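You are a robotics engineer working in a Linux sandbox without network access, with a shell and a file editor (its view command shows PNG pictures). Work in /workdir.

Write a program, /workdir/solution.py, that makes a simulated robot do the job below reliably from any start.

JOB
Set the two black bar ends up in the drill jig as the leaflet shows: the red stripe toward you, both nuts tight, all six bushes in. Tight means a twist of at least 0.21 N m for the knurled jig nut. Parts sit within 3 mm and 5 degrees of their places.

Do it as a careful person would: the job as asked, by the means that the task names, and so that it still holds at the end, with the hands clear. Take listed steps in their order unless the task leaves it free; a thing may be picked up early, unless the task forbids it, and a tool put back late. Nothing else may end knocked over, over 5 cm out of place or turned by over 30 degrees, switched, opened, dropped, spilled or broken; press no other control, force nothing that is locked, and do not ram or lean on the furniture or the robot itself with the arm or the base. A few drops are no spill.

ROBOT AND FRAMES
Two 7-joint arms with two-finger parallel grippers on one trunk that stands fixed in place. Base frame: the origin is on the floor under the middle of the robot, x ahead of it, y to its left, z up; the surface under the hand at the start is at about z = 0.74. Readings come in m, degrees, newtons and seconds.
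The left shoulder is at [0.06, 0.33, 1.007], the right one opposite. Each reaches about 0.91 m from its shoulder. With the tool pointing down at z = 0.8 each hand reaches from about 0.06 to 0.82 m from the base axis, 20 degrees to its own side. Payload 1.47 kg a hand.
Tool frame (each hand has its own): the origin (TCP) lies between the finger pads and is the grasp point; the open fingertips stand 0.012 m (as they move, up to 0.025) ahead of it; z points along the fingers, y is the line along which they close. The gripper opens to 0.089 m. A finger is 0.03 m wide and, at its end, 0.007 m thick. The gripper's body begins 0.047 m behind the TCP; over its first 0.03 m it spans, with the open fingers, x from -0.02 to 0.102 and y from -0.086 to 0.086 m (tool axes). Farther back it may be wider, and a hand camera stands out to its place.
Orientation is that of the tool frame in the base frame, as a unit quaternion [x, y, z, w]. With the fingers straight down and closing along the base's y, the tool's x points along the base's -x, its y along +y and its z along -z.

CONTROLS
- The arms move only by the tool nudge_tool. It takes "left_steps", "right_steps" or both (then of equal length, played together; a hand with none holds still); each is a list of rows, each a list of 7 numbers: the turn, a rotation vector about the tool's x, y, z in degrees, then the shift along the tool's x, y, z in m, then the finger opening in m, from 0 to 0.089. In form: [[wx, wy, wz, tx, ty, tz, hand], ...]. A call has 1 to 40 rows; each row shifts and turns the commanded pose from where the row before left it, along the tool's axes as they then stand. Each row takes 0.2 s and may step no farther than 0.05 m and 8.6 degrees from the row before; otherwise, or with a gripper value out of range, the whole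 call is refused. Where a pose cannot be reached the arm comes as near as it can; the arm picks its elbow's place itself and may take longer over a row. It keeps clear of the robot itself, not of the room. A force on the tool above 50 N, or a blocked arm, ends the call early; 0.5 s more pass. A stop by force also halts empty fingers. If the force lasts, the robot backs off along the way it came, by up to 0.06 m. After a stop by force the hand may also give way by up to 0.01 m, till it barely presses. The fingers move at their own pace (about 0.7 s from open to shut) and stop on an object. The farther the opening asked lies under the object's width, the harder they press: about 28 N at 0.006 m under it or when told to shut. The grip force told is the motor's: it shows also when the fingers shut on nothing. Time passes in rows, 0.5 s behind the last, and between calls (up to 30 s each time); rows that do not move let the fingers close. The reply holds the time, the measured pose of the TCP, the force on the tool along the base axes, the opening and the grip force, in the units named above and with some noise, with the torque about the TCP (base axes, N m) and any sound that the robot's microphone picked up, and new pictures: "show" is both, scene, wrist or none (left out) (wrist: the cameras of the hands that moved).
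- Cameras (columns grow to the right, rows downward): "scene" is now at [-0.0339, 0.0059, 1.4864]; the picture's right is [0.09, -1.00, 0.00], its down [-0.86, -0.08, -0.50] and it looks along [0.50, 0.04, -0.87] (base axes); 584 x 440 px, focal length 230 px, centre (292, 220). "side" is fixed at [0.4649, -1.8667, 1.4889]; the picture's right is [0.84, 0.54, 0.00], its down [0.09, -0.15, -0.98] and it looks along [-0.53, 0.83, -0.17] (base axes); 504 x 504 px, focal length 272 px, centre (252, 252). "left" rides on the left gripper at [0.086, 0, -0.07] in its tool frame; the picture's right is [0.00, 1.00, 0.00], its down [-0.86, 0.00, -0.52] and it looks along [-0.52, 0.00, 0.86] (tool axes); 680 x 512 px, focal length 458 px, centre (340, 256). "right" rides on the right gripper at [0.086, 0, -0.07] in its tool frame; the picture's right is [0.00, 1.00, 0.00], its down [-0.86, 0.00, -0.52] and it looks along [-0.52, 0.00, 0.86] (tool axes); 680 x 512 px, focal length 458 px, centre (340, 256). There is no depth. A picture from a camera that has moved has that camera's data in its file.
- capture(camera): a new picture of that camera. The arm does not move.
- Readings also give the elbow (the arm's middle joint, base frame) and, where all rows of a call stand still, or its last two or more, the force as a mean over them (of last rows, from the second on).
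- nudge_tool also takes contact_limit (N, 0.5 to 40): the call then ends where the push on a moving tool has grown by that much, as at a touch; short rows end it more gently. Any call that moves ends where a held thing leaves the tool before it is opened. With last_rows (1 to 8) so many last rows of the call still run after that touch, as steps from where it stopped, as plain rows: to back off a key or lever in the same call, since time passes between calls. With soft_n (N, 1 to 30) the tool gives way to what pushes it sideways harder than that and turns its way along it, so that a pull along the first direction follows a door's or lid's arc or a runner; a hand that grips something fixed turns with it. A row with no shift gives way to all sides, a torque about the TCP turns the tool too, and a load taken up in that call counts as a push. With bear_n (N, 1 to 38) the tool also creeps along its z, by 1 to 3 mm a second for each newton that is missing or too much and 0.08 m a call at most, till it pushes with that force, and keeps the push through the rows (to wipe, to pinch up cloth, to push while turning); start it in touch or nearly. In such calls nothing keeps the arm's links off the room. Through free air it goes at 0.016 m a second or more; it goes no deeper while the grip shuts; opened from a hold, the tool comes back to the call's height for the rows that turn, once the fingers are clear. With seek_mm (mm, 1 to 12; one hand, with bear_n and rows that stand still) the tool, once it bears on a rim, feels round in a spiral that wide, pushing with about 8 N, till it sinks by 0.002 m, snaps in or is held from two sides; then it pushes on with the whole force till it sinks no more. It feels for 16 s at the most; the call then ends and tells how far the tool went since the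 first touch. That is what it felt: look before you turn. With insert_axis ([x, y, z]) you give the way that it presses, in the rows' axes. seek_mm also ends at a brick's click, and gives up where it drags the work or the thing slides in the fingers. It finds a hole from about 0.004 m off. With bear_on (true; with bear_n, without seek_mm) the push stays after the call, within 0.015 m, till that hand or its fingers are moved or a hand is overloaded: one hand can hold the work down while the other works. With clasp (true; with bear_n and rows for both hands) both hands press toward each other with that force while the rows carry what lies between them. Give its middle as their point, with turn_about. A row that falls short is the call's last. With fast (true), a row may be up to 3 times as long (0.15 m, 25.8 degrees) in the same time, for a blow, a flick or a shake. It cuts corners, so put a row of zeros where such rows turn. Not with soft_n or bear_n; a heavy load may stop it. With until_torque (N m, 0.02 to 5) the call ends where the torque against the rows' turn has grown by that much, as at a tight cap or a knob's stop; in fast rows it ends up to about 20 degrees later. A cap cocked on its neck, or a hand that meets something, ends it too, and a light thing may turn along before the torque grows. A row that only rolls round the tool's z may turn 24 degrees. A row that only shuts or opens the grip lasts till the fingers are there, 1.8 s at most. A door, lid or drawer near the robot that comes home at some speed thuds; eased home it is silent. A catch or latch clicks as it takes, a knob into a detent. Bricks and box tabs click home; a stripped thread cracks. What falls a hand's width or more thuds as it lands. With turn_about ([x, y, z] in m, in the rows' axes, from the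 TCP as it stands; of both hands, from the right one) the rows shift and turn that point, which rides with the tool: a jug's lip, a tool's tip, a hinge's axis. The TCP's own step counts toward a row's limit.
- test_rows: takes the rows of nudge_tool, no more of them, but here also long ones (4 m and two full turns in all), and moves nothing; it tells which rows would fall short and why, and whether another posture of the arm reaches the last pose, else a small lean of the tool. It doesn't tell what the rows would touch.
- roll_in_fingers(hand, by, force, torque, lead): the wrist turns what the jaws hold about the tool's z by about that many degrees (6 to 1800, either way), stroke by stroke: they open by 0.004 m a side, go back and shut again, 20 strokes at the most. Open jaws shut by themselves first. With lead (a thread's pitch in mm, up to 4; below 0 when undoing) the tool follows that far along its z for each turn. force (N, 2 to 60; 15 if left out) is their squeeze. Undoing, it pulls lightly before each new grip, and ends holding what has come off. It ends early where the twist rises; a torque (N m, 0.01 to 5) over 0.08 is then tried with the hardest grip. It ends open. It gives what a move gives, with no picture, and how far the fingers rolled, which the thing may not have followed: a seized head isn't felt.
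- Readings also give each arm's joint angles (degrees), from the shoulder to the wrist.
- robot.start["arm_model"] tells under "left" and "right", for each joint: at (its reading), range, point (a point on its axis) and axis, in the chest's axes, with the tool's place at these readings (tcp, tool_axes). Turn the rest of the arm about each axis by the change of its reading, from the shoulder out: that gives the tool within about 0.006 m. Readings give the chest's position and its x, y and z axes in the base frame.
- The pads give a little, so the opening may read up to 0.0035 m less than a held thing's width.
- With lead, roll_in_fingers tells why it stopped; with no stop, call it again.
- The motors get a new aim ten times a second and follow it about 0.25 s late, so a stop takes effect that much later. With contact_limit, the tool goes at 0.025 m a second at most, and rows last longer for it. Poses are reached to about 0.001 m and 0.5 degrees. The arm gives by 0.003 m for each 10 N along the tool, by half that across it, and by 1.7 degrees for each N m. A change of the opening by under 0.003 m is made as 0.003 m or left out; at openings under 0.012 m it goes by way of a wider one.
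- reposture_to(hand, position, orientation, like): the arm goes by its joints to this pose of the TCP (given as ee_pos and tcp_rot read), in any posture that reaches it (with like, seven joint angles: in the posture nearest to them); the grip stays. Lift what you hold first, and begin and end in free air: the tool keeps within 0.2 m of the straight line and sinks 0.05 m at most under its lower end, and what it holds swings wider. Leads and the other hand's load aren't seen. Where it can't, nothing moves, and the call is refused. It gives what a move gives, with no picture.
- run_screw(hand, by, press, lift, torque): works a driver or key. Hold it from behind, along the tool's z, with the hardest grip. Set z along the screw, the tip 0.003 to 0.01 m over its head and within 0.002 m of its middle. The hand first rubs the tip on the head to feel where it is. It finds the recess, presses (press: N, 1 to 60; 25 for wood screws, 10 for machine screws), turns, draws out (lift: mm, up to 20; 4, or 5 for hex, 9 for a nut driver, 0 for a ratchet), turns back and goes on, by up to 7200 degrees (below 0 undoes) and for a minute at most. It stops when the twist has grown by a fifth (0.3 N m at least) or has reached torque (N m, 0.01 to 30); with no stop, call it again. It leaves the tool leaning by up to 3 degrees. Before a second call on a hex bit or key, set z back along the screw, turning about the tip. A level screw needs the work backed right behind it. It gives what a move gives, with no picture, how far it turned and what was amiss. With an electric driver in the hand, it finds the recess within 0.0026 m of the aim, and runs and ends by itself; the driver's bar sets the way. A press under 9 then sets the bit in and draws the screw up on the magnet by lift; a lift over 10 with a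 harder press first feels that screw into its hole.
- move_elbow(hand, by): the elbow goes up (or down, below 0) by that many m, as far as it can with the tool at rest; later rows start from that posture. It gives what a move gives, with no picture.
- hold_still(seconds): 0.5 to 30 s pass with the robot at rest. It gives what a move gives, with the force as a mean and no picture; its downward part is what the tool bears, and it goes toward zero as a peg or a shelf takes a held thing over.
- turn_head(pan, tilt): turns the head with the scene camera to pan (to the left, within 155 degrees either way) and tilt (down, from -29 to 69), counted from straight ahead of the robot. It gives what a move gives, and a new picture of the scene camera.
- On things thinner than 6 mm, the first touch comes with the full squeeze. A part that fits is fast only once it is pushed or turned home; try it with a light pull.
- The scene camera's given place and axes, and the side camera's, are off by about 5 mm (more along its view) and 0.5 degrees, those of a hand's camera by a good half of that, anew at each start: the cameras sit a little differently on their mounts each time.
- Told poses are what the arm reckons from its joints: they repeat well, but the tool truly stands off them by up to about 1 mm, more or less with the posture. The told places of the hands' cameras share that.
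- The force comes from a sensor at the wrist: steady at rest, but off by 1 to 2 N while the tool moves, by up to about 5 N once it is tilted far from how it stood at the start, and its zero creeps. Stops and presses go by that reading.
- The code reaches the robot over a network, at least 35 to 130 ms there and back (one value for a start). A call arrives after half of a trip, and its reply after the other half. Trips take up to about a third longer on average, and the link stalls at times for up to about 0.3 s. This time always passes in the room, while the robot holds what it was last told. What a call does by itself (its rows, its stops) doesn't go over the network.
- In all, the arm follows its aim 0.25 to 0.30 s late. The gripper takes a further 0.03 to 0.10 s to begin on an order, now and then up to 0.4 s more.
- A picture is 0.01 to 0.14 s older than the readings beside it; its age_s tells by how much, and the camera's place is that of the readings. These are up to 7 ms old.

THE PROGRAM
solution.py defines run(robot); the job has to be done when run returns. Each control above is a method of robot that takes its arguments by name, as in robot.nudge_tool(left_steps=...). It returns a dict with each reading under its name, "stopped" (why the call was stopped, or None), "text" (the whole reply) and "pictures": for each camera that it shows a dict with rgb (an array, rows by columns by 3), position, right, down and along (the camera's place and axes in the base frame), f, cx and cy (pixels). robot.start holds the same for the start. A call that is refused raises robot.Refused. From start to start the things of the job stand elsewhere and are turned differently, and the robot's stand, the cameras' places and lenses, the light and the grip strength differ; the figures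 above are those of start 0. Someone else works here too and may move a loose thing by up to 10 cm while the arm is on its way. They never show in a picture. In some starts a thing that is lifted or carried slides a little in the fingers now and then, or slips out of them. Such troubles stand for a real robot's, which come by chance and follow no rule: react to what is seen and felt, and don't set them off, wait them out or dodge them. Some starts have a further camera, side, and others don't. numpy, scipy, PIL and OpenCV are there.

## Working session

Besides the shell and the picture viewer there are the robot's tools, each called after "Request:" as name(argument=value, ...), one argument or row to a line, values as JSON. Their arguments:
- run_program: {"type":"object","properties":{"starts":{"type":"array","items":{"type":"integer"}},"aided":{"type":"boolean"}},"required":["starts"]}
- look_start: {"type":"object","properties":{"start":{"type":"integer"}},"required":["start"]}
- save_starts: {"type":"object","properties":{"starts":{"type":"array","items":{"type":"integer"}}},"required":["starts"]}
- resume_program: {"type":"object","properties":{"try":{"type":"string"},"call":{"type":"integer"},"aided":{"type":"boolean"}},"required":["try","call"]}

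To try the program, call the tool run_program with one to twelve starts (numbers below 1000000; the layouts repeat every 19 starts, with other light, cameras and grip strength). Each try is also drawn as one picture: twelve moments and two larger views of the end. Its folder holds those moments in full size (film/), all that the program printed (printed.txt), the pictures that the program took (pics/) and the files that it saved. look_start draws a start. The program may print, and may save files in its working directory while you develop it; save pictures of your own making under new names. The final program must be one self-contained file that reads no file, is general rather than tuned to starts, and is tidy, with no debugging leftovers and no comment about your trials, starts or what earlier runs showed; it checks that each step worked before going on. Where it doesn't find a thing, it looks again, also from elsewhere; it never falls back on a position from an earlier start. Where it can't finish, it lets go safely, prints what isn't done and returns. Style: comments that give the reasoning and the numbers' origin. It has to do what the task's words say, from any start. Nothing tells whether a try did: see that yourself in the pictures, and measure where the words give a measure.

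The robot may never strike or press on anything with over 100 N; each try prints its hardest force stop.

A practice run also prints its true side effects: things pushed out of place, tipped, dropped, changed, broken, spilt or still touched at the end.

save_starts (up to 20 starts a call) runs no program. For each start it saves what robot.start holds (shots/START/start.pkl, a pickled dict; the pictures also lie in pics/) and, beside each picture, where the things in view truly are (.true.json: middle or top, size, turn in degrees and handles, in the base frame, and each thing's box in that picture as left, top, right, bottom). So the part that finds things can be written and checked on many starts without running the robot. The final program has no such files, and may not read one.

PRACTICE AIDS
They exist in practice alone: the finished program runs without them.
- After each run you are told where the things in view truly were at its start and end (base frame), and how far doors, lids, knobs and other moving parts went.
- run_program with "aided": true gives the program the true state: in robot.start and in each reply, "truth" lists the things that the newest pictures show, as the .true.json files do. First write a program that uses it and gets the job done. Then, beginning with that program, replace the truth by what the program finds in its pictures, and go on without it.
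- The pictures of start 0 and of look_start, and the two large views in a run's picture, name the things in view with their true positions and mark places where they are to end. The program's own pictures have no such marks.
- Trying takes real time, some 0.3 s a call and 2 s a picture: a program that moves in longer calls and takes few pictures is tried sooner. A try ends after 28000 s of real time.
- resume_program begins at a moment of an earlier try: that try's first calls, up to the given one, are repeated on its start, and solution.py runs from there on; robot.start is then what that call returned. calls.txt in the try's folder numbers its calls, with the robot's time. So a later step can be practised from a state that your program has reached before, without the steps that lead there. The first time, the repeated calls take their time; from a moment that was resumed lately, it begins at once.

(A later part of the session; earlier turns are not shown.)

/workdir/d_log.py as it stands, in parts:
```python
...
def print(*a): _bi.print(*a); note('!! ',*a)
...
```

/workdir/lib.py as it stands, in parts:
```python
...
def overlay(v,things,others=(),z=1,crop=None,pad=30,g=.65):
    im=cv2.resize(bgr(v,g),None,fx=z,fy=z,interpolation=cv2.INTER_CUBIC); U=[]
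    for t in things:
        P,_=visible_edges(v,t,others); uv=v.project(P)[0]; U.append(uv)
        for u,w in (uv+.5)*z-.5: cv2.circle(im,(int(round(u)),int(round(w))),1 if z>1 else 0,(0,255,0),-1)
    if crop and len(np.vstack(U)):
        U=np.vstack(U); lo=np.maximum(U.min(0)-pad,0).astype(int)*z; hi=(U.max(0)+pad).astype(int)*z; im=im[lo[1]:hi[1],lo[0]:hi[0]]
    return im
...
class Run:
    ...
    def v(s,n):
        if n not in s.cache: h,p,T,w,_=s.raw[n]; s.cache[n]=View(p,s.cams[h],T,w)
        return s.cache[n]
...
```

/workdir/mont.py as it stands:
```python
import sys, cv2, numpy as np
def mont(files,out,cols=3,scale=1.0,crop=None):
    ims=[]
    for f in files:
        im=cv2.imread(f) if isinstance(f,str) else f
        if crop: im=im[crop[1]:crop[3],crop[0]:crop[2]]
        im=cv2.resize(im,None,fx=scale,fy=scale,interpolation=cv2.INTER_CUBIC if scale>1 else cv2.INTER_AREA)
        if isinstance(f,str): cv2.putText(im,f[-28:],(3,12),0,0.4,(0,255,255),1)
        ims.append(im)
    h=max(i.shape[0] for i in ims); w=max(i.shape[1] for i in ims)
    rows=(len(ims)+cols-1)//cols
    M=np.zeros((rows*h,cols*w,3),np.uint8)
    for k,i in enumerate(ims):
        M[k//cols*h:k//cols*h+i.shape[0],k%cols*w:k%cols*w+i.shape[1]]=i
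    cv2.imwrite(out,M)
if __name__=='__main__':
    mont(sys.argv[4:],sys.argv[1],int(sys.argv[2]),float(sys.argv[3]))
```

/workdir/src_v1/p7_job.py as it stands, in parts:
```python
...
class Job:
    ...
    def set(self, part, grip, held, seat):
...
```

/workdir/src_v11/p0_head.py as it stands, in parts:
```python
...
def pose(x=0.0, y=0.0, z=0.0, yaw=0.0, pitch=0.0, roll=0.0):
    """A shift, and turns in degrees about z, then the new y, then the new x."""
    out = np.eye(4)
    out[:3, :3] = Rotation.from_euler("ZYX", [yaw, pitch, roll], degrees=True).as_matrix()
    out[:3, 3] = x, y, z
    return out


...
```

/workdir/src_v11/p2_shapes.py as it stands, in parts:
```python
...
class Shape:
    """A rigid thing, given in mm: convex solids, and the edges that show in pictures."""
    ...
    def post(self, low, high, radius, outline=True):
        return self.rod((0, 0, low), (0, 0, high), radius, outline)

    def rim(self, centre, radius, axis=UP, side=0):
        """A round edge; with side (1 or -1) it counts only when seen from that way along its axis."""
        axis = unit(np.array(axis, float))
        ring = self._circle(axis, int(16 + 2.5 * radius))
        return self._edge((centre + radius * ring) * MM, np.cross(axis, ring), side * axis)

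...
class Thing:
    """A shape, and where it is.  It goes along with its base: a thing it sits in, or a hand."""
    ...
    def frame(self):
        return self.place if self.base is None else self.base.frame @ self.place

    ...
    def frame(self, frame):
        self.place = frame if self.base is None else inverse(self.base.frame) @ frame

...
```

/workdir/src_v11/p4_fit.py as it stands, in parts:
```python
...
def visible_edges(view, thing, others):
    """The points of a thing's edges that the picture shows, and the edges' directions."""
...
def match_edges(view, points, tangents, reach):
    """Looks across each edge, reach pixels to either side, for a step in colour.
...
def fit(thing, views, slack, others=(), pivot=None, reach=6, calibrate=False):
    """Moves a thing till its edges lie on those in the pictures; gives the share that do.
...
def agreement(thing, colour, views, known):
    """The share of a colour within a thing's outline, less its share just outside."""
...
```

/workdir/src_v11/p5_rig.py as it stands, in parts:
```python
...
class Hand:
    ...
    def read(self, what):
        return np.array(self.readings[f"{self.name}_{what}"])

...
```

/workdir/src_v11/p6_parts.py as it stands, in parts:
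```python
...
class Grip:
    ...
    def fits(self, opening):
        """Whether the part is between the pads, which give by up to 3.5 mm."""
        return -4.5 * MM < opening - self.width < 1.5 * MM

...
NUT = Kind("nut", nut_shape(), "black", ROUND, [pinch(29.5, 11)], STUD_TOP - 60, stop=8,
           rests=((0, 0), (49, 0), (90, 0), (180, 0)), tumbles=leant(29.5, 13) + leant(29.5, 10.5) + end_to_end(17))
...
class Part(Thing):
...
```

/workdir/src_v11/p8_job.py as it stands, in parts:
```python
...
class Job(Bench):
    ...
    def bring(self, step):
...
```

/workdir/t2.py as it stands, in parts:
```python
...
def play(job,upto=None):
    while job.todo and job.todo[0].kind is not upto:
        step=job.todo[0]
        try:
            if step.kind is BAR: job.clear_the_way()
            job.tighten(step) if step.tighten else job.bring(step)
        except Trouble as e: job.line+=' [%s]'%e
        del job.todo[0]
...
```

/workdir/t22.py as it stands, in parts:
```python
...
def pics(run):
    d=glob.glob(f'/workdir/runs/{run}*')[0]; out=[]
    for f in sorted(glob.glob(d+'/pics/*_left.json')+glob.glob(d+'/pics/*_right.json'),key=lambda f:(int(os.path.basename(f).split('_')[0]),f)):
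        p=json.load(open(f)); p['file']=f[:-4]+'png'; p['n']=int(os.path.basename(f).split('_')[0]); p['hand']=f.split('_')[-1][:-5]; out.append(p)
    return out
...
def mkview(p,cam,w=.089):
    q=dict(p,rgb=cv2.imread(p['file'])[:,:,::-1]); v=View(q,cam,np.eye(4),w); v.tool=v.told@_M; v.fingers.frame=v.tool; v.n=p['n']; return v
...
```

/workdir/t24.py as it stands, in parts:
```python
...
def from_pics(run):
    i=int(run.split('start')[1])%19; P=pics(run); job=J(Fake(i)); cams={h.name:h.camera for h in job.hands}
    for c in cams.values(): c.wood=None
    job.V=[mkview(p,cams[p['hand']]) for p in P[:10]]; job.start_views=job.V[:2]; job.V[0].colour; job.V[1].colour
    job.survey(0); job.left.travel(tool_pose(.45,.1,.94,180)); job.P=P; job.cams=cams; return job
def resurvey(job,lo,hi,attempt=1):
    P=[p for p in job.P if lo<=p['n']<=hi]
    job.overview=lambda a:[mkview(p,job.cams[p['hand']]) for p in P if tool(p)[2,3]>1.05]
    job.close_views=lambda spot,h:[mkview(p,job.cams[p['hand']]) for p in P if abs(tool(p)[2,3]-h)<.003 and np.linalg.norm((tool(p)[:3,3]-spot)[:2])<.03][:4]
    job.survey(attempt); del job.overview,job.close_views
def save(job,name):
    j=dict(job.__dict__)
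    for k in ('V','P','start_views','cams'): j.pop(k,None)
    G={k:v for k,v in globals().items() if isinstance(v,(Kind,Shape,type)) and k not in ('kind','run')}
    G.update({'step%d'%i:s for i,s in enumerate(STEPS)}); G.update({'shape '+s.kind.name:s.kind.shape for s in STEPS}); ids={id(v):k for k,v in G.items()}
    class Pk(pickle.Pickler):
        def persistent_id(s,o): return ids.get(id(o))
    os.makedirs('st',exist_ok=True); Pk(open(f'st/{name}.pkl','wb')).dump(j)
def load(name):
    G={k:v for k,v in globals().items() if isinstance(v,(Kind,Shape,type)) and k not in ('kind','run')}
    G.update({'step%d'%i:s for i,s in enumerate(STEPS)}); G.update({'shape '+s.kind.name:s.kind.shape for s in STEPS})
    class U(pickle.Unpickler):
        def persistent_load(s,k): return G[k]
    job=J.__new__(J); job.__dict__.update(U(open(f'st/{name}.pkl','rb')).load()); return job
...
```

View /workdir/v/a.png

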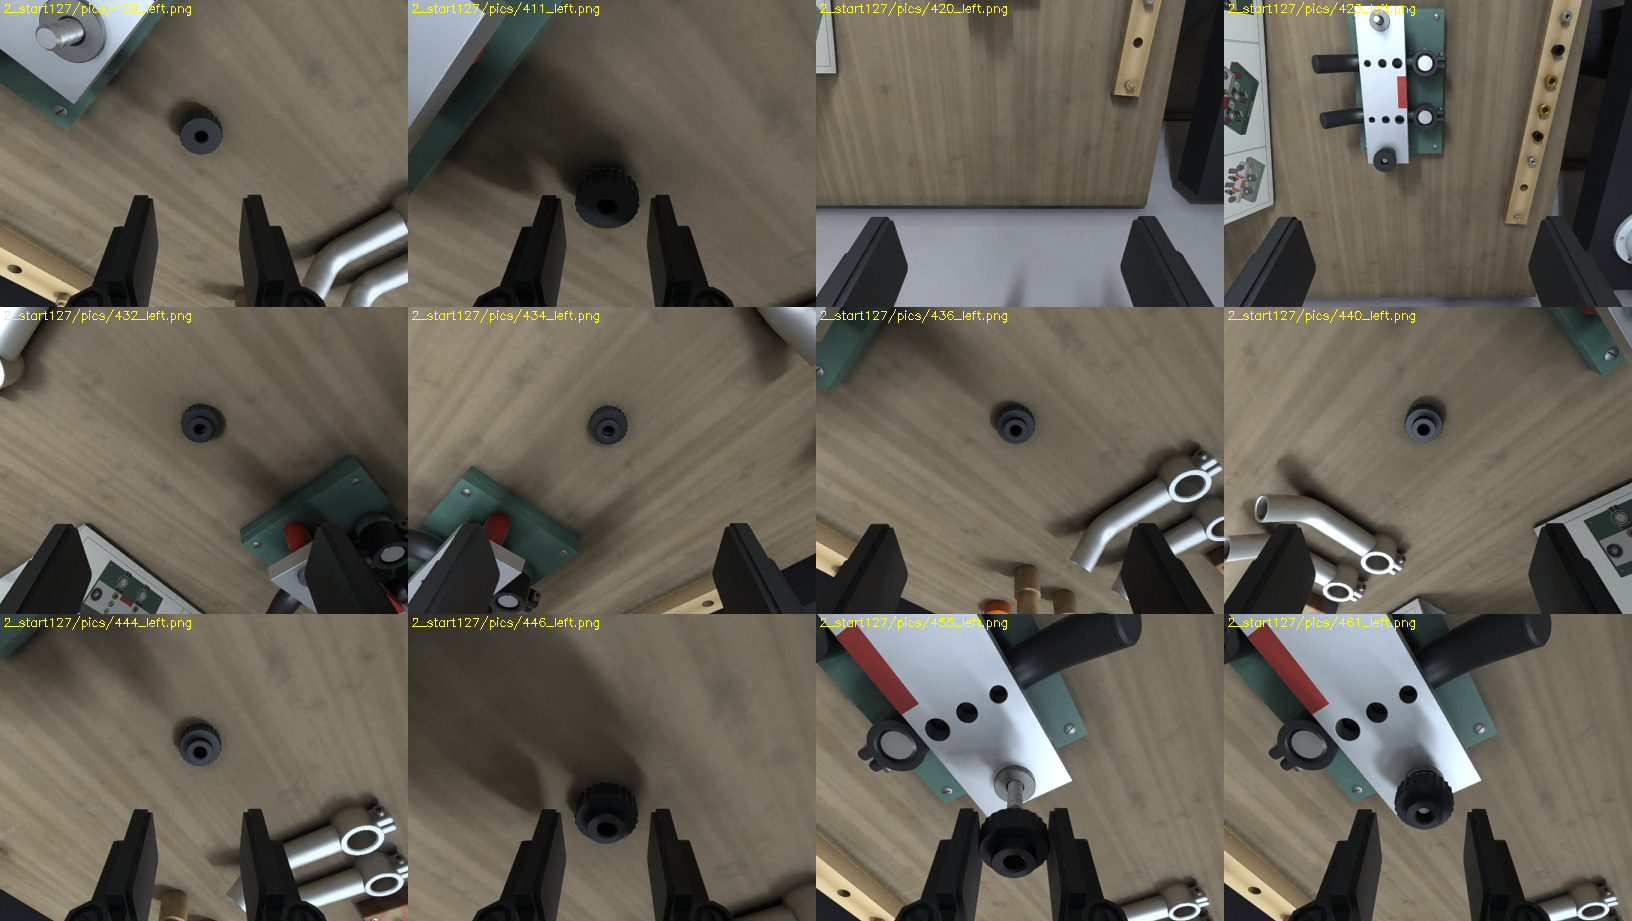

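```bash
cd /workdir; grep -l "pics/" t*.py; cat runs/042_start127/pics/432_left.json; echo; cat t52.py | head -40; echo ------; cat src/p5_rig.py; nproc
```

```text
t22.py
t52.py
t_col.py
t_lay.py
{"position": [0.4546, -0.2132, 0.951], "right": [-0.7095, 0.7048, 0.001], "down": [0.6038, 0.607, 0.5168], "along": [0.3635, 0.3672, -0.8561], "f": 457.6, "cx": 340.0, "cy": 256.0, "age_s": 0.04}
from t24 import *
job=from_pics('038_start122')
q=np.radians([[-11.1, 53.7, -15.7, 60.5, 48.9, 121.2, -143.4]])
T=job.left.arm.forward(q)[0][0]; print(T)
c,r=job.left.balls(q,.023); g=job.room.gaps(c,r)[0]
for i in range(len(r)): print(i,(c[0,i]*1e3).round(),r[i],round(g[i]*1e3))
D=job.room.leaflets.data; F=D[D[:,2]<.742]; print((F[::8,:2]*1e3).round().astype(int).tolist(),(F[-1]*1e3).round(),job.room.wall)
for f in glob.glob('shots/8/pics/*.true.json'):
    for t in json.load(open(f)):
        if 'leaflet' in str(t): print(t)
------
# ---------------------------------------------------------------- the robot

OPEN = 0.089
CARRY = 0.91        # the TCP's height on the way: the longest part then clears the studs by 20 mm
OVER_ALL = JIG_TOP + (STUD_TOP + 8) * MM    # nothing on the bench but the leaflets is as tall
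ELBOW = slice(1, 8)     # of the balls that enclose an arm, those from the upper arm to the forearm
STRAY = 20 * MM         # the arm places its elbow itself, up to so far from where it is asked to


def by_cost(postures, costs):
    """The postures that are of use, the best first."""
    return [postures[index] for index in np.argsort(costs) if np.isfinite(costs[index])]


class Room:
    """What the arms have to keep off: the wall on the left, and the leaflets."""

    def __init__(self, views):
        self.find_bench(views)
        self.leaflets = cKDTree(np.zeros((0, 3)))
        self.area = None

    def find_bench(self, views):
        """Gives the cells of the map where the bare bench shows.  The wall stands 15 mm beyond its left edge."""
        bench = largest(grow(grow(chart(views, "bench", BENCH), -2), 2), "bench")
        self.edge = np.percentile(np.where(bench, MAP[..., 1], -1).max(1)[bench.any(1)], 90)
        self.wall = self.edge + 15 * MM
        return bench

    def survey(self, views):
        """Finds the part of the bench where things may lie, and the leaflets behind it."""
        bench = self.find_bench(views)
        # Its front edge doesn't show all along: the parts block may hide it, and
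        # for up to a third of its length the floor before it has the same colour.
        wooden = bench | grow(grow(chart(views, "beech", BLOCK_TOP), -2), 2)
        front = np.percentile(np.where(wooden, MAP[..., 0], 9).min(0)[wooden.any(0)], 55)
        top = chart(views, "any", BENCH) & (MAP[..., 0] > front) & (MAP[..., 1] < self.edge - 0.005)
        # The leaflets are all that is over 60 mm wide behind the jig.
        jig = MAP[largest(chart(views, "green", JIG_TOP), "jig")].mean(0)
        covered = top & ~bench & (MAP[..., 0] > jig[0] + 0.085)
        wide = covered & grow(cv2.morphologyEx(covered.astype(np.uint8), cv2.MORPH_OPEN, np.ones((31, 31))), 6)
        self.area = grow(top & ~np.maximum.accumulate(wide), -7)
        # They are 265 mm tall and lean back by 20 degrees.
        columns = np.flatnonzero(wide.any(0))[::2]
        foot = MAP[wide.argmax(0)[columns], columns] + UP * BENCH
        slope = np.outer(np.arange(0, 0.27, 0.005), (np.tan(np.radians(20)), 0, 1))
        self.leaflets = cKDTree((foot[:, None] + slope).reshape(-1, 3))

    def blank_leaflets(self, views):
        """The parts that are drawn on the leaflets look much like real ones, so those pixels don't count."""
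        for view in views:
            pixels = view.project(self.leaflets.data)[0]
            columns, rows = pixels[view.inside(pixels, 0)].astype(int).T
            mask = np.zeros_like(view.clear)
            mask[rows, columns] = True
            view.clear &= ~grow(grow(mask, 12), -10)

    def gaps(self, centres, radii):
        """How far balls are from the wall and the leaflets."""
        near = self.leaflets.query(centres, distance_upper_bound=0.15)[0]
        return np.minimum(self.wall - centres[..., 1], near) - radii


class Hand:
    """One arm with its gripper and camera.  The two hands share the newest readings."""

    def __init__(self, robot, name, readings):
        self.robot, self.name, self.readings = robot, name, readings
        self.arm, self.camera = Arm(robot.start, name), Camera()
        self.side = 1 if name == "left" else -1
        self.opening = OPEN             # as last asked for
        self.aim = self.tool            # the pose last asked for; rows start from there
        self.part = self.grip = None    # what it holds, and how
        self.room = self.other = None
        self.missed = []                # the poses to which it has found no way lately
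        self.at_work = True             # if not, plans count on the other arm's making way
        # Out of the other arm's way: the left hand goes up, since the wall is beside it.
        self.berth = tool_pose(0.42, 0.30, 1.5, 180, 50) if name == "left" else tool_pose(0.30, -0.42, 1.15, 60)
        self.parked = self.arm.postures([self.berth])[0][:, 0]

    def read(self, what):
        return np.array(self.readings[f"{self.name}_{what}"])

    @property
    def tool(self):
        out = shifted(np.eye(4), self.read("ee_pos"))
        out[:3, :3] = Rotation.from_quat(self.read("tcp_rot")).as_matrix()
        return out

    frame = tool                        # as the base of what it holds

    @property
    def angles(self):
        return np.radians(self.read("joint angles"))

    def call(self, control, **arguments):
        reply = getattr(self.robot, control)(**arguments)
        self.readings.update(reply)
        if self.part and not self.grip.fits(self.read("width")):
            part = self.part
            self.let_go(None)
            self.aim = self.tool
            raise Lost(f"the {part} has left the fingers")
        return reply

    def let_go(self, base):
        """Notes that what it held now rests on base."""
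        self.part.pass_to(base)
        self.part = self.grip = None

    def nudge(self, rows, **options):
        rows = [[float(value) for value in (*row, self.opening)] for row in rows]
        return self.call("nudge_tool", **{f"{self.name}_steps": rows}, **options)

    def rows_to(self, goal, step):
        turn, shift = turn_between(self.aim, goal), goal[:3, 3] - self.aim[:3, 3]
        count = int(np.clip(np.ceil(max(np.linalg.norm(shift) / step, np.linalg.norm(turn) / 8)), 1, 40))
        turned = Rotation.from_rotvec(np.outer(np.arange(count) / count, turn), degrees=True)
        return [(*turn / count, *shift / count @ self.aim[:3, :3] @ axes) for axes in turned.as_matrix()]

    def move(self, goal, step=0.025):
        """Goes straight to a pose through free air, by so much a row."""
        rows, self.aim = self.rows_to(goal, step), goal
        stopped = self.nudge(rows)["stopped"]
        if stopped:
            self.aim = self.tool
            raise Trouble(f"the {self.name} hand was stopped: {stopped}")

    def feel(self, goal, step, force):
        """Goes straight toward a pose till it meets so many N; tells whether it did."""
        way = unit(goal[:3, 3] - self.aim[:3, 3])
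        rows, self.aim = self.rows_to(goal, step), goal
        touched = self.nudge(rows, contact_limit=force)["stopped"] is not None
        if touched:                     # the aim stays on its line, as far along as the tool got
            self.aim = shifted(goal, way * (way @ (self.tool[:3, 3] - goal[:3, 3])))
        return touched

    def wipe(self, shift, force):
        """Presses on what lies just below with so many N, and slides along."""
        self.nudge([*np.zeros((4, 6)), *self.rows_to(shifted(self.aim, shift), 3 * MM)], bear_n=force)
        self.aim = self.tool

    def settle(self, goal):
        """Goes to a pose, and takes out some of the up to 1 mm that the arm misses it by."""
        self.move(goal, 3 * MM)
        for _ in range(3):
            miss = (self.tool[:3, 3] - goal[:3, 3]) * (1, 1, 0)
            if np.linalg.norm(miss) < 0.45 * MM:
                return
            self.aim = shifted(self.aim, 0.6 * miss)
            self.move(goal)

    def set_fingers(self, opening):
        self.opening = float(np.clip(opening, 0, OPEN))
        self.nudge(np.zeros((2, 6)))
        return float(self.read("width"))

    def view(self, reply):
        return View(reply["pictures"][self.name], self.camera, self.tool, float(self.read("width")))

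    def look(self):
        """Takes a picture once the arm has come to rest."""
        return self.view(self.nudge(np.zeros((1, 6)), show="wrist"))

    # Longer ways are gone by the joints, since only so the elbow's place can be chosen.

    def balls(self, angles, opening=None):
        """The arm with the hand as it is and what it holds, or with the empty hand at some opening."""
        carried = hand_balls(opening or self.read("width"))
        if self.part and not opening:
            corners = apply(self.part.place, self.part.shape.corners)
            carried = np.vstack([carried, np.pad(corners, ((0, 0), (0, 1)))])
        return self.arm.balls(angles, carried)

    def gaps(self, angles, opening=None):
        """For each posture, how far the arm is from the room and the other arm, and its lowest point."""
        centres, radii = self.balls(angles, opening)
        others, their_radii = self.other.balls(self.other.angles[None] if self.at_work else self.other.parked)
        apart = np.linalg.norm(centres[:, :, None] - others[0], axis=3) - their_radii
        gaps = np.minimum(self.room.gaps(centres, radii), apart.min(2) - radii - 0.02)
        # Under a leaning hand the wrist (balls 8 to 11) may come low; the rest of the arm stays over everything.
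        heights = centres[..., 2] - radii
        gaps[:, :12] = np.minimum(gaps[:, :12], heights[:, :12] - np.repeat([OVER_ALL, BENCH + 0.05], [8, 4]))
        return gaps, heights.min(1)

    def rate(self, goals, opening):
        """The postures [goal, swivel] for the goals, and their costs (infinite: of no use)."""
        angles, good = self.arm.postures(goals)
        # Lower poses are reached by rows; by its joints the robot won't fold an elbow by over 165 degrees.
        good &= (angles[..., 3] < np.radians(165)) | (np.array(goals)[:, None, 2, 3] < CARRY - MM)
        gaps = self.gaps(angles[good], opening)[0]
        limits = self.arm.limits
        spare = np.minimum(angles[good] - limits[:, 0], limits[:, 1] - angles[good]).min(1)
        least, elbow = gaps.min(1), gaps[:, ELBOW].min(1)
        cramped = np.exp(-least / 0.015) + np.exp(-elbow / 0.04) + np.exp(-spare / 0.2)
        costs = np.full(good.shape, np.inf)
        costs[good] = np.where((least > 0) & (elbow > STRAY), 4 * cramped + 0.5 * np.abs(angles[good][:, 2]), np.inf)
        return angles, costs

    def is_handy(self, goal):
        """Whether the arm has room at a pose close by, in much the same posture."""
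        angles, costs = self.rate([goal], self.read("width"))
        change = np.abs(angles[0] - self.angles)
        nearest = change[:, 2].argmin()
        return np.isfinite(costs[0, nearest]) and change[nearest].max() < np.radians(45)

    def passable(self, stops):
        """Whether the way through some postures keeps 15 mm off everything and the elbow 25, or as its ends do."""
        stops = [self.angles, *stops]
        gaps, heights = self.gaps(np.vstack([np.linspace(a, b, 25) for a, b in zip(stops, stops[1:])]))
        return heights.min() > min(OVER_ALL, heights[0] - MM) and all(
            least.min() > min(wanted, least[0] - 2 * MM, least[-1] - 2 * MM)
            for least, wanted in ((gaps.min(1), 15 * MM), (gaps[:, ELBOW].min(1), STRAY + 5 * MM)))

    def travel(self, goal, *later):
        """Goes to a pose, in a posture that also suits the poses that are to follow."""
        angles, costs = self.rate([goal, *later], self.read("width") + MM)
        costs = costs.max(0) + 0.2 * np.abs(angles[0] - self.angles)[:, :6].sum(1)
        for end in by_cost(angles[0], costs)[:3]:
            for stops in islice(filter(self.passable, self.routes(end)), 5):    # the robot may refuse some
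                if all(self._reposture(stop) for stop in stops):
                    return
        self.missed.append(goal)
        raise OutOfReach(f"the {self.name} arm finds no clear way to {goal[:3, 3].round(3)}")

    def has_missed(self, goal):
        return any(distance(goal, other) < 0.02 and np.linalg.norm(turn_between(goal, other)) < 10
                   for other in self.missed)

    def routes(self, end):
        """Ways to a posture: straight, or over a high place where the wrist can roll freely; then with a lift too."""
        yield [end]
        hubs, costs = self.rate([tool_pose(0.38, self.side * 0.17, 1.05)], OPEN)
        first, last = self.angles[6], end[6]
        detours = [[np.append(hub[:6], roll) for roll in rolls] for hub in by_cost(hubs[0], costs[0])
                   for rolls in ([(first + last) / 2], [first], [last], [first, last])]
        for up, down, stops in product(([], [self.arm.lifted(self.angles)]), ([], [self.arm.lifted(end)]),
                                       [*detours, []]):
            yield [*up, *stops, *down, end]

    def _reposture(self, angles):
        goal = self.arm.forward(angles[None])[0][0]
        try:
            stopped = self.call("reposture_to", hand=self.name, position=goal[:3, 3].tolist(),
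                                orientation=Rotation.from_matrix(goal[:3, :3]).as_quat().tolist(),
                                like=np.degrees(angles).tolist())["stopped"]
        except self.robot.Refused:
            return False
        finally:
            self.aim = goal if distance(goal, self.tool) < 2 * MM else self.tool
        if stopped:
            raise Trouble(f"the {self.name} arm was stopped on its way: {stopped}")
        return True

    def park(self):
        self.travel(self.berth)
        self.at_work, self.other.at_work = False, True
2
```

```bash
cd /workdir && cat t24.py t22.py; echo -----; grep -l "nut" runs/*/printed.txt | xargs grep -c "nut has left"; grep -h "puzzled nut" runs/*/log.txt | head -40; grep -c "puzzled" runs/*/log.txt | grep -v ":0"
```

```text
from t22 import *
from t2 import J,play
def from_pics(run):
    i=int(run.split('start')[1])%19; P=pics(run); job=J(Fake(i)); cams={h.name:h.camera for h in job.hands}
    for c in cams.values(): c.wood=None
    job.V=[mkview(p,cams[p['hand']]) for p in P[:10]]; job.start_views=job.V[:2]; job.V[0].colour; job.V[1].colour
    job.survey(0); job.left.travel(tool_pose(.45,.1,.94,180)); job.P=P; job.cams=cams; return job
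def resurvey(job,lo,hi,attempt=1):
    P=[p for p in job.P if lo<=p['n']<=hi]
    job.overview=lambda a:[mkview(p,job.cams[p['hand']]) for p in P if tool(p)[2,3]>1.05]
    job.close_views=lambda spot,h:[mkview(p,job.cams[p['hand']]) for p in P if abs(tool(p)[2,3]-h)<.003 and np.linalg.norm((tool(p)[:3,3]-spot)[:2])<.03][:4]
    job.survey(attempt); del job.overview,job.close_views
def save(job,name):
    j=dict(job.__dict__)
    for k in ('V','P','start_views','cams'): j.pop(k,None)
    G={k:v for k,v in globals().items() if isinstance(v,(Kind,Shape,type)) and k not in ('kind','run')}
    G.update({'step%d'%i:s for i,s in enumerate(STEPS)}); G.update({'shape '+s.kind.name:s.kind.shape for s in STEPS}); ids={id(v):k for k,v in G.items()}
    class Pk(pickle.Pickler):
        def persistent_id(s,o): return ids.get(id(o))
    os.makedirs('st',exist_ok=True); Pk(open(f'st/{name}.pkl','wb')).dump(j)
def load(name):
    G={k:v for k,v in globals().items() if isinstance(v,(Kind,Shape,type)) and k not in ('kind','run')}
    G.update({'step%d'%i:s for i,s in enumerate(STEPS)}); G.update({'shape '+s.kind.name:s.kind.shape for s in STEPS})
    class U(pickle.Unpickler):
        def persistent_load(s,k): return G[k]
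    job=J.__new__(J); job.__dict__.update(U(open(f'st/{name}.pkl','rb')).load()); return job
if __name__=='__main__':
    for run,kind,lo,hi,name in (('019_start62',BAR,219,255,'62a'),('019_start62',BAR,390,424,'62b'),('019_start58',PLATE,247,254,'58'),('019_start69',SMALL,970,985,'69')):
        if name not in sys.argv[1:]: continue
        job=from_pics(run); play(job,kind); job.fallen={kind} if kind is not PLATE else set(); resurvey(job,lo,hi); save(job,name)
        for p in job.parts:
            if p.kind is kind: print(name,p,(p.frame[:3,3]*1e3).round(1),p.frame[2,:3].round(3),'yaw',round(yaw_of(p.frame),1),'low',round(lowest(p.shape,p.frame)*1e3,1))
        job.line=''
        try: job.bring(job.todo[0]); print('ok',job.line)
        except Trouble as e: print('FAIL',e,job.line)
from lib import *
def pics(run):
    d=glob.glob(f'/workdir/runs/{run}*')[0]; out=[]
    for f in sorted(glob.glob(d+'/pics/*_left.json')+glob.glob(d+'/pics/*_right.json'),key=lambda f:(int(os.path.basename(f).split('_')[0]),f)):
        p=json.load(open(f)); p['file']=f[:-4]+'png'; p['n']=int(os.path.basename(f).split('_')[0]); p['hand']=f.split('_')[-1][:-5]; out.append(p)
    return out
_st=pickle.load(open('/workdir/shots/0/start.pkl','rb')); _v=View(_st['pictures']['left'],Camera(),tool_of(_st,'left'),.089); _M=inverse(_v.told)@_v.tool
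def mkview(p,cam,w=.089):
    q=dict(p,rgb=cv2.imread(p['file'])[:,:,::-1]); v=View(q,cam,np.eye(4),w); v.tool=v.told@_M; v.fingers.frame=v.tool; v.n=p['n']; return v
def tool(p):
    T=np.eye(4); T[:3,:3]=np.array([p[k] for k in ('right','down','along')]).T; T[:3,3]=p['position']; return T@_M
if __name__=='__main__':
    P=pics(sys.argv[1])
    if len(sys.argv)==2: print(' '.join('%d%s(%d,%d,%d)'%(p['n'],p['hand'][0],*(tool(p)[:3,3]*1e3).round()) for p in P))
    else:
        ims=[cv2.imread(p['file']) for n in sys.argv[2:] for p in P if p['n']==int(n)]
        ims=[(255*(i/255)**.75).astype(np.uint8) for i in ims]; k=2 if len(ims)<=4 else 3
        while len(ims)%k: ims.append(ims[0]*0)
        im=np.vstack([np.hstack(ims[i:i+k]) for i in range(0,len(ims),k)]); cv2.imwrite('v/a.png',cv2.resize(im,None,fx=1300/im.shape[1],fy=1300/im.shape[1],interpolation=cv2.INTER_AREA))
-----
runs/002_start0/printed.txt:0
runs/010_start3/printed.txt:0
runs/014_start19/printed.txt:0
runs/015_start31/printed.txt:0
runs/015_start32/printed.txt:0
runs/015_start33/printed.txt:0
runs/015_start34/printed.txt:0
runs/015_start35/printed.txt:0
runs/015_start36/printed.txt:0
runs/015_start37/printed.txt:0
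runs/015_start38/printed.txt:0
runs/015_start39/printed.txt:0
runs/015_start40/printed.txt:0
runs/016_start33/printed.txt:0
runs/017_start19/printed.txt:0
runs/017_start20/printed.txt:1
runs/017_start21/printed.txt:0
runs/017_start22/printed.txt:1
runs/017_start23/printed.txt:0
runs/017_start25/printed.txt:1
runs/017_start27/printed.txt:0
runs/017_start29/printed.txt:0
runs/017_start30/printed.txt:0
runs/018_start57/printed.txt:0
runs/019_start58/printed.txt:0
runs/019_start62/printed.txt:0
runs/019_start63/printed.txt:0
runs/019_start66/printed.txt:0
runs/021_start58/printed.txt:0
runs/021_start62/printed.txt:0
runs/024_start53/printed.txt:0
runs/024_start62/printed.txt:0
runs/024_start69/printed.txt:0
runs/025_start75/printed.txt:0
runs/026_start87/printed.txt:0
runs/026_start90/printed.txt:0
runs/032_start70/printed.txt:0
runs/037_start115/printed.txt:0
runs/038_start119/printed.txt:0
runs/038_start121/printed.txt:0
runs/038_start127/printed.txt:0
runs/042_start127/printed.txt:1
   puzzled nut 0.62 [ 302. -189.  749.] [-0.    0.01  1.  ]
   puzzled nut 0.63 [535. 278. 753.] [-0.48  0.56  0.67]
   puzzled nut 0.65 [ 302. -189.  749.] [-0.01  0.01  1.  ]
   puzzled nut 0.52 [404. 268. 753.] [-0.67  0.34  0.66]
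   puzzled nut 0.67 [ 427. -122.  749.] [0.01 0.01 1.  ]
   puzzled nut 0.57 [573. 286. 749.] [0.02 0.   1.  ]
   puzzled nut 0.66 [652. -65. 749.] [ 0. -0.  1.]
   puzzled nut 0.47 [702. 266. 756.] [-1.   -0.05 -0.  ]
   puzzled nut 0.65 [652. -66. 750.] [-0. -0.  1.]
   puzzled nut 0.45 [433.   2. 756.] [-0.8 -0.6 -0. ]
   puzzled nut 0.39 [572. -22. 829.] [0.01 0.   1.  ]
   puzzled nut 0.71 [ 336. -190.  750.] [0.01 0.   1.  ]
   puzzled nut 0.73 [ 336. -191.  750.] [0.01 0.   1.  ]
   puzzled nut 0.73 [432.  63. 753.] [0.76 0.   0.65]
   puzzled nut 0.78 [ 630. -202.  750.] [ 0. -0.  1.]
   puzzled nut 0.66 [545.  -0. 750.] [0.01 0.   1.  ]
   puzzled nut 0.72 [544.  42. 750.] [0.01 0.   1.  ]
   puzzled nut 0.71 [383.  21. 751.] [ 0. -0.  1.]
runs/017_start19/log.txt:16
runs/017_start20/log.txt:15
runs/017_start21/log.txt:27
runs/017_start22/log.txt:15
runs/017_start23/log.txt:9
runs/017_start24/log.txt:6
runs/017_start25/log.txt:10
runs/017_start26/log.txt:4
runs/017_start27/log.txt:26
runs/017_start28/log.txt:3
runs/017_start29/log.txt:2
runs/017_start30/log.txt:16
runs/018_start46/log.txt:2
runs/018_start47/log.txt:6
runs/018_start48/log.txt:1
runs/018_start52/log.txt:3
runs/018_start57/log.txt:5
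runs/020_start58/log.txt:1
runs/020_start69/log.txt:4
runs/024_start49/log.txt:6
runs/024_start53/log.txt:21
runs/024_start58/log.txt:44
runs/024_start62/log.txt:4
runs/024_start69/log.txt:11
runs/029_start87/log.txt:2
runs/030_start87/log.txt:2
runs/031_start62/log.txt:2
runs/032_start70/log.txt:11
runs/032_start76/log.txt:7
runs/032_start78/log.txt:8
runs/032_start81/log.txt:6
runs/032_start87/log.txt:7
runs/033_start70/log.txt:8
runs/033_start76/log.txt:8
runs/033_start78/log.txt:14
runs/033_start87/log.txt:10
runs/034_start70/log.txt:15
runs/034_start76/log.txt:8
runs/034_start78/log.txt:14
runs/034_start81/log.txt:6
runs/035_start70/log.txt:10
runs/035_start78/log.txt:7
```

```bash
cd /workdir && export OPENBLAS_NUM_THREADS=1 && grep "puzzled nut" runs/*/log.txt | cut -d: -f1 | sort | uniq -c; cat > t53.py <<'E'
from t22 import *
cases=[]
for d in sorted(set(os.path.dirname(f) for f in glob.glob('runs/*/log.txt') if 'puzzled nut' in open(f).read())):
    if not os.path.exists(d+'/fits.pkl') or not os.path.exists(d+'/views.pkl'): print('no',d); continue
    R=Run(d); groups={}
    for i,f in enumerate(R.fits):
        if f['name']=='nut' and f['who']=='match': groups.setdefault(tuple(f['views']),[]).append((f['share'],i))
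    for vs,l in groups.items():
        t,V,O=R.fit(max(l)[1]); cases.append((d,t.frame,[R.raw[n][:4] for n in vs],V[0].camera.mount,V[0].camera.wood,R.fits[max(l)[1]]['others'])); print(d,vs,max(l),t.frame[:3,3],t.frame[2,2])
pickle.dump(cases,open('st/nuts.pkl','wb'))
E
python3 t53.py
```

```text
      4 runs/017_start20/log.txt
      2 runs/017_start22/log.txt
      5 runs/017_start25/log.txt
      2 runs/018_start57/log.txt
      2 runs/024_start53/log.txt
      1 runs/024_start62/log.txt
      2 runs/024_start69/log.txt
no runs/017_start20
no runs/017_start22
no runs/017_start25
no runs/018_start57
no runs/024_start53
no runs/024_start62
no runs/024_start69
```

```bash
cd /workdir && export OPENBLAS_NUM_THREADS=1 && df -h . | tail -1; for d in 017_start20 017_start22 017_start25 018_start57 024_start53 024_start62 024_start69; do echo $d $(ls runs/$d/pics 2>/dev/null| wc -l); done; cat t2.py; cat > t53.py <<'E'
from t24 import *
job=from_pics('042_start127'); play(job,NUT); print(job.todo[0]); job.bring(job.todo[0]); del job.todo[0]
job.fallen={NUT}
_p=puzzle_out
import lib
def spy(kind,starts,views,known):
    s,p=_p(kind,starts,views,known); print('puzzle',s,p.frame[:3,3],p.frame[2,:3],[v.n for v in views]); return s,p
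lib.puzzle_out=spy
_m=matches
def spym(kind,views,*a):
    r=_m(kind,views,*a); print('matches',[v.n for v in views],[(round(s,2),round(p.frame[2,2],2),round(p.frame[2,3]*1e3)) for s,p in r]); return r
lib.matches=spym
resurvey(job,420,440); save(job,'127n')
for p in job.parts:
    if p.kind is NUT: print(p.frame)
E
time python3 t53.py
```

```text
/dev/vda        252G   12G   70G  14% /
017_start20 0
017_start22 0
017_start25 0
018_start57 0
024_start53 0
024_start62 0
024_start69 0
from lib import *
def note(*a): pass
class J(Job):
    line=''; whim=0
    def drag_out(s,part):
        class Stop(Exception): pass
        for h in s.hands:
            h.set_fingers=lambda w:0
            def feel(goal,*a,h=h):
                d=goal[:3,3]-h.aim[:3,3]; part.frame=shifted(part.frame,d); s.line+=' drag(%d,%d)'%tuple(d[:2]*1e3)
            h.feel=feel; h.wipe=lambda d,f,h=h,feel=feel: feel(shifted(h.aim,d))
        rf=s.reach_for
        def reach(part,hand,grip,frame):
            T=frame@grip.tool; s.line+=' nip:%s w%d lean%d cost%.1f'%(hand.name[0],grip.width*1e3,round(np.degrees(np.arccos(min(1,-T[2,2])))),grip.cost); s.nip=apply(T,hand_shape(grip.wide).skin); rf(part,hand,grip,frame)
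        s.reach_for=reach
        try: Job.drag_out(s,part)
        finally:
            del s.reach_for
            for h in s.hands: del h.set_fingers,h.feel,h.wipe
    def reach_for(s,part,hand,grip,frame):
        part.frame=frame; s.change_to(hand); tool=frame@grip.tool
        s.left.robot.state[hand.name+'_width']=hand.readings[hand.name+'_width']=grip.wide
        hand.travel(*stations(tool))
    def calibrate(s):
        if s.hand is s.left and not s.jig_by: return Job.calibrate(s)
        s.jig_by[s.hand]=s.jig.frame; s.hand.travel(tool_pose(.42,.0,.94,180))
    def take(s,part,hand,grip,frame):
        s.reach_for(part,hand,grip,frame)
        G=part.kind.grips; k=[g is grip for g in G]; s.cur=part
        s.line+=' '+part.kind.name[:3]+':'+hand.name[0]+(str(k.index(True)) if any(k) else 'L%d'%round(np.degrees(np.arccos(-(frame@grip.tool)[2,2]))))
        s.left.robot.state[hand.name+'_width']=hand.readings[hand.name+'_width']=grip.width
        hand.part,hand.grip=part,grip; part.base=hand; part.place=inverse(grip.tool)
    def go(s,frame):
        hand=s.hand; cost,frame=s.best_turn(hand,hand.part,frame,hand.grip); tool=frame@hand.grip.tool
        try: hand.travel(*stations(tool))
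        finally: hand.let_go(None)
        return frame
    def put_down(s,spot):
        s.line+='>(%d,%d%s)'%(spot[0,3]*1e3,spot[1,3]*1e3,'' if upright(spot) else ' side'); s.cur.frame=s.cur.kind.settled(s.go(spot))
    def insert(s,base,seat): f=s.go(base.frame@seat); s.cur.base=base; s.cur.frame=f
    def confirm(s,part,z,allowed): part.frame=at_height(part.frame,z+(allowed if part.kind is NUT else 0))
    def withdraw(s,*a): pass
    def tighten(s,step):
        nut=min((p for p in s.seated if p.kind is NUT),key=lambda part: distance(part.frame,s.jig.frame@step.seat)); H=s.holds(nut,nut.frame,nut.frame); c=s.choose(nut,[h for h in H if h[1] is s.right or step.seat[1,3]<0] or H,nut.frame)
        s.line+=' T'+c[0].name[0] if c else ' [noT]'
        if c: s.reach_for(nut,*c); nut.frame=at_height(nut.frame,(s.jig.frame@step.seat)[2,3])
    def overview(s,a): return s.V[2:6]
    def views_from(s,tools): return s.V[6:10]
def offline(d):
    i=int(d.split('start')[1])%19; raw=pickle.load(open(d+'/views.pkl','rb')); job=J(Fake(i)); cams={h.name:h.camera for h in job.hands}
    for c in cams.values(): c.wood=None
    job.V=[View(p,cams[h],T,w) for h,p,T,w,_ in raw[:10]]; job.start_views=job.V[:2]; job.V[0].colour; job.V[1].colour
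    job.survey(0); job.left.travel(tool_pose(.45,.1,.94,180)); return job
def play(job,upto=None):
    while job.todo and job.todo[0].kind is not upto:
        step=job.todo[0]
        try:
            if step.kind is BAR: job.clear_the_way()
            job.tighten(step) if step.tighten else job.bring(step)
        except Trouble as e: job.line+=' [%s]'%e
        del job.todo[0]
if __name__=='__main__':
  for d in sorted(glob.glob('runs/01[45]_start*')):
    i=int(d.split('start')[1])
    if len(sys.argv)>1 and str(i) not in sys.argv[1:]: continue
    t0=time.time(); job=offline(d); job.line='%d n%d: '%(i,len(job.parts)); play(job)
    print(job.line.replace(':l0','').replace(':l1','').replace(':l3',''),'%.0fs'%(time.time()-t0),flush=True)
put in the left nut
matches [420, 423, 425, 427, 429] [(np.float64(0.64), np.float64(-1.0), 758), (np.float64(0.63), np.float64(1.0), 737), (np.float64(0.39), np.float64(0.66), 744), (np.float64(0.31), np.float64(0.0), 755), (np.float64(0.22), np.float64(0.0), 809), (np.float64(0.18), np.float64(0.0), 755), (np.float64(0.18), np.float64(0.0), 755), (np.float64(0.17), np.float64(0.66), 747), (np.float64(0.16), np.float64(0.0), 810), (np.float64(0.15), np.float64(0.66), 747), (np.float64(0.14), np.float64(0.0), 755), (np.float64(0.14), np.float64(1.0), 740), (np.float64(0.13), np.float64(-1.0), 812), (np.float64(0.13), np.float64(0.66), 747), (np.float64(0.12), np.float64(-1.0), 757), (np.float64(0.12), np.float64(-1.0), 757), (np.float64(0.12), np.float64(0.66), 802), (np.float64(0.12), np.float64(0.66), 801), (np.float64(0.11), np.float64(-1.0), 812), (np.float64(0.1), np.float64(1.0), 795), (np.float64(0.1), np.float64(1.0), 740), (np.float64(0.09), np.float64(0.0), 822), (np.float64(0.09), np.float64(1.0), 796), (np.float64(0.09), np.float64(0.66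), 813)]
matches [432, 434, 436, 440] [(np.float64(0.58), np.float64(1.0), 735), (np.float64(0.52), np.float64(-1.0), 757), (np.float64(0.25), np.float64(0.66), 746), (np.float64(0.19), np.float64(0.0), 756)]
puzzle 0.5754725016799008 [ 0.5135 -0.1519  0.7401] [0.0103 0.     0.9999] [432, 434, 436, 440]
[[ 0.9781 -0.2079  0.      0.5136]
 [ 0.2079  0.9781 -0.     -0.152 ]
 [-0.      0.      1.      0.7348]
 [ 0.      0.      0.      1.    ]]
real	0m50.398s
user	0m50.627s
sys	0m0.384s
```

```bash
cd /workdir && export OPENBLAS_NUM_THREADS=1 && cat > t54.py <<'E'
from t24 import *
job=load('127n'); P={p['n']:p for p in pics('042_start127')}
V=[mkview(P[n],job.left.camera) for n in (432,434,436,440)]+[mkview(P[n],job.left.camera,.0365) for n in (444,446)]
known=[k for k in job.known if not(isinstance(k,Part) and k.kind is NUT and k.base is None)]
ims=[]
for F in (pose(.5136,-.152,.7348),pose(.5136,-.152,.757,pitch=180)):
    p=Part(NUT,F); s=fit(p,V[:4],(2,2,2,0,0,0),known); print(s,agreement(p,'black',V[:4],known),p.frame[:3,3])
    for v in V[:2]+V[4:]: ims.append(cv2.resize(overlay(v,[p],known,5,True,12,.5),(400,400)))
mont(ims,'v/a.png',4)
E
python3 t54.py
```

```text
0.6454352441613588 0.9029003783102144 [ 0.5137 -0.1519  0.7347]
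0.5808383233532934 0.9024682124158564 [ 0.5136 -0.1521  0.7571]
```

View /workdir/v/a.png

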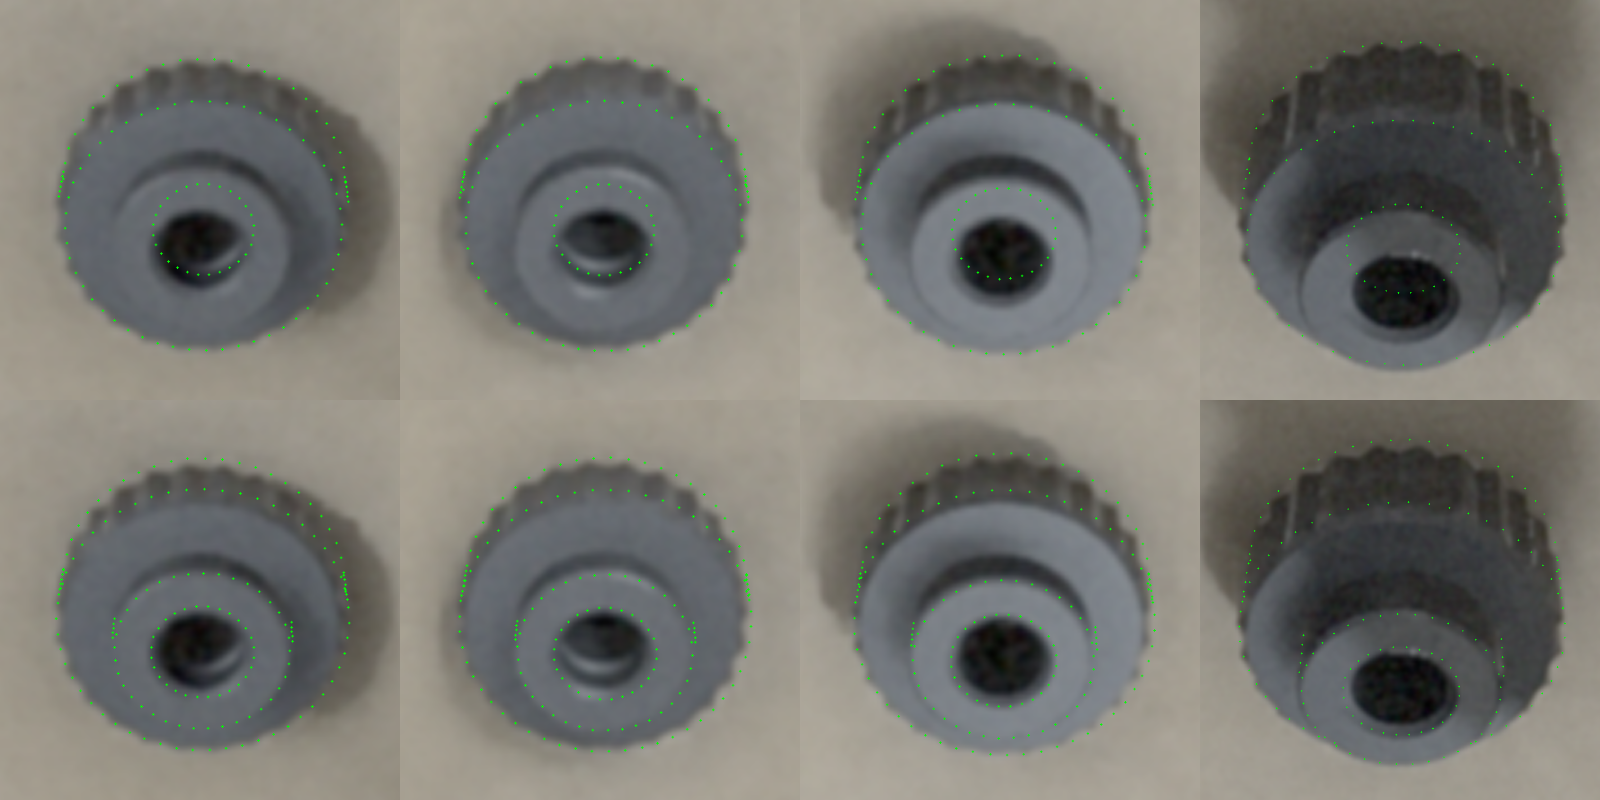

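```bash
cd /workdir && export OPENBLAS_NUM_THREADS=1 && cat > t55.py <<'E'
from t24 import *
job=load('127n'); P={p['n']:p for p in pics('042_start127')}
V=[mkview(P[n],job.left.camera) for n in (432,434,436,440)]+[mkview(P[n],job.left.camera,.0365) for n in (444,)]
F=pose(.5136,-.152,.757,pitch=180)
body=lambda: Shape().post(0,5,8.6,False).post(5.6,17,13.5,False).post(7,15,14.3,False)
for name,zs,rs in (('boss top',(-1.5,1.5),(8,10)),('bore',(-1.5,2.5),(3.5,5.8)),('boss foot',(3.5,5.6),(8.7,10)),('face',(4,7),(13.5,14.5)),('knurl',(14.5,17),(14.4,15.3))):
    out=[]
    for z in np.arange(zs[0],zs[1],.2):
        for r in np.arange(rs[0],rs[1],.1):
            t=Thing(body().rim((0,0,z),r),F); s=[];n=0
            for v in V:
                p,tn=visible_edges(v,t,[])
                if len(p)==0: continue
                a,o,f=match_edges(v,p,tn,2); s.append(np.exp(-(o/.7)**2)*f)
            s=np.concatenate(s); out.append((s.mean().round(2),round(z,1),round(r,1),len(s)))
    print(name,[tuple(map(float,o)) for o in sorted(out)[::-1][:5]])
E
python3 t55.py
```

```text
Traceback (most recent call last):
  File "/workdir/t55.py", line 15, in <module>
    s=np.concatenate(s); out.append((s.mean().round(2),round(z,1),round(r,1),len(s)))
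ValueError: need at least one array to concatenate
```

```bash
cd /workdir && export OPENBLAS_NUM_THREADS=1 && sed -i 's/^            s=np.concatenate(s);/            if sum(map(len,s))<30: continue\n            s=np.concatenate(s);/; s/t=Thing(body().rim/t=Thing((body() if name not in ("bore","boss top") else Shape().post(10,17,13,False)).rim/' t55.py && python3 t55.py
```

```text
boss top [(0.58, 0.3, 8.7, 185.0), (0.58, 0.1, 8.7, 185.0), (0.58, -0.1, 8.7, 185.0), (0.57, 0.5, 8.8, 185.0), (0.57, 0.3, 8.8, 185.0)]
bore [(0.64, -0.7, 4.9, 140.0), (0.63, -0.7, 5.0, 140.0), (0.62, 0.7, 4.5, 135.0), (0.62, -0.5, 4.9, 140.0), (0.62, -0.9, 5.0, 140.0)]
boss foot [(0.64, 5.5, 8.8, 112.0), (0.64, 5.3, 8.8, 112.0), (0.63, 5.5, 8.7, 105.0), (0.63, 5.1, 8.9, 114.0), (0.62, 5.3, 8.9, 113.0)]
face [(0.64, 5.6, 14.0, 250.0), (0.64, 5.4, 14.0, 250.0), (0.63, 5.4, 14.1, 255.0), (0.62, 5.6, 14.1, 255.0), (0.62, 5.4, 13.9, 250.0)]
knurl [(0.58, 14.7, 14.8, 151.0), (0.58, 14.5, 14.9, 154.0), (0.57, 15.7, 14.5, 140.0), (0.57, 14.7, 14.9, 154.0), (0.57, 14.5, 14.8, 152.0)]
```

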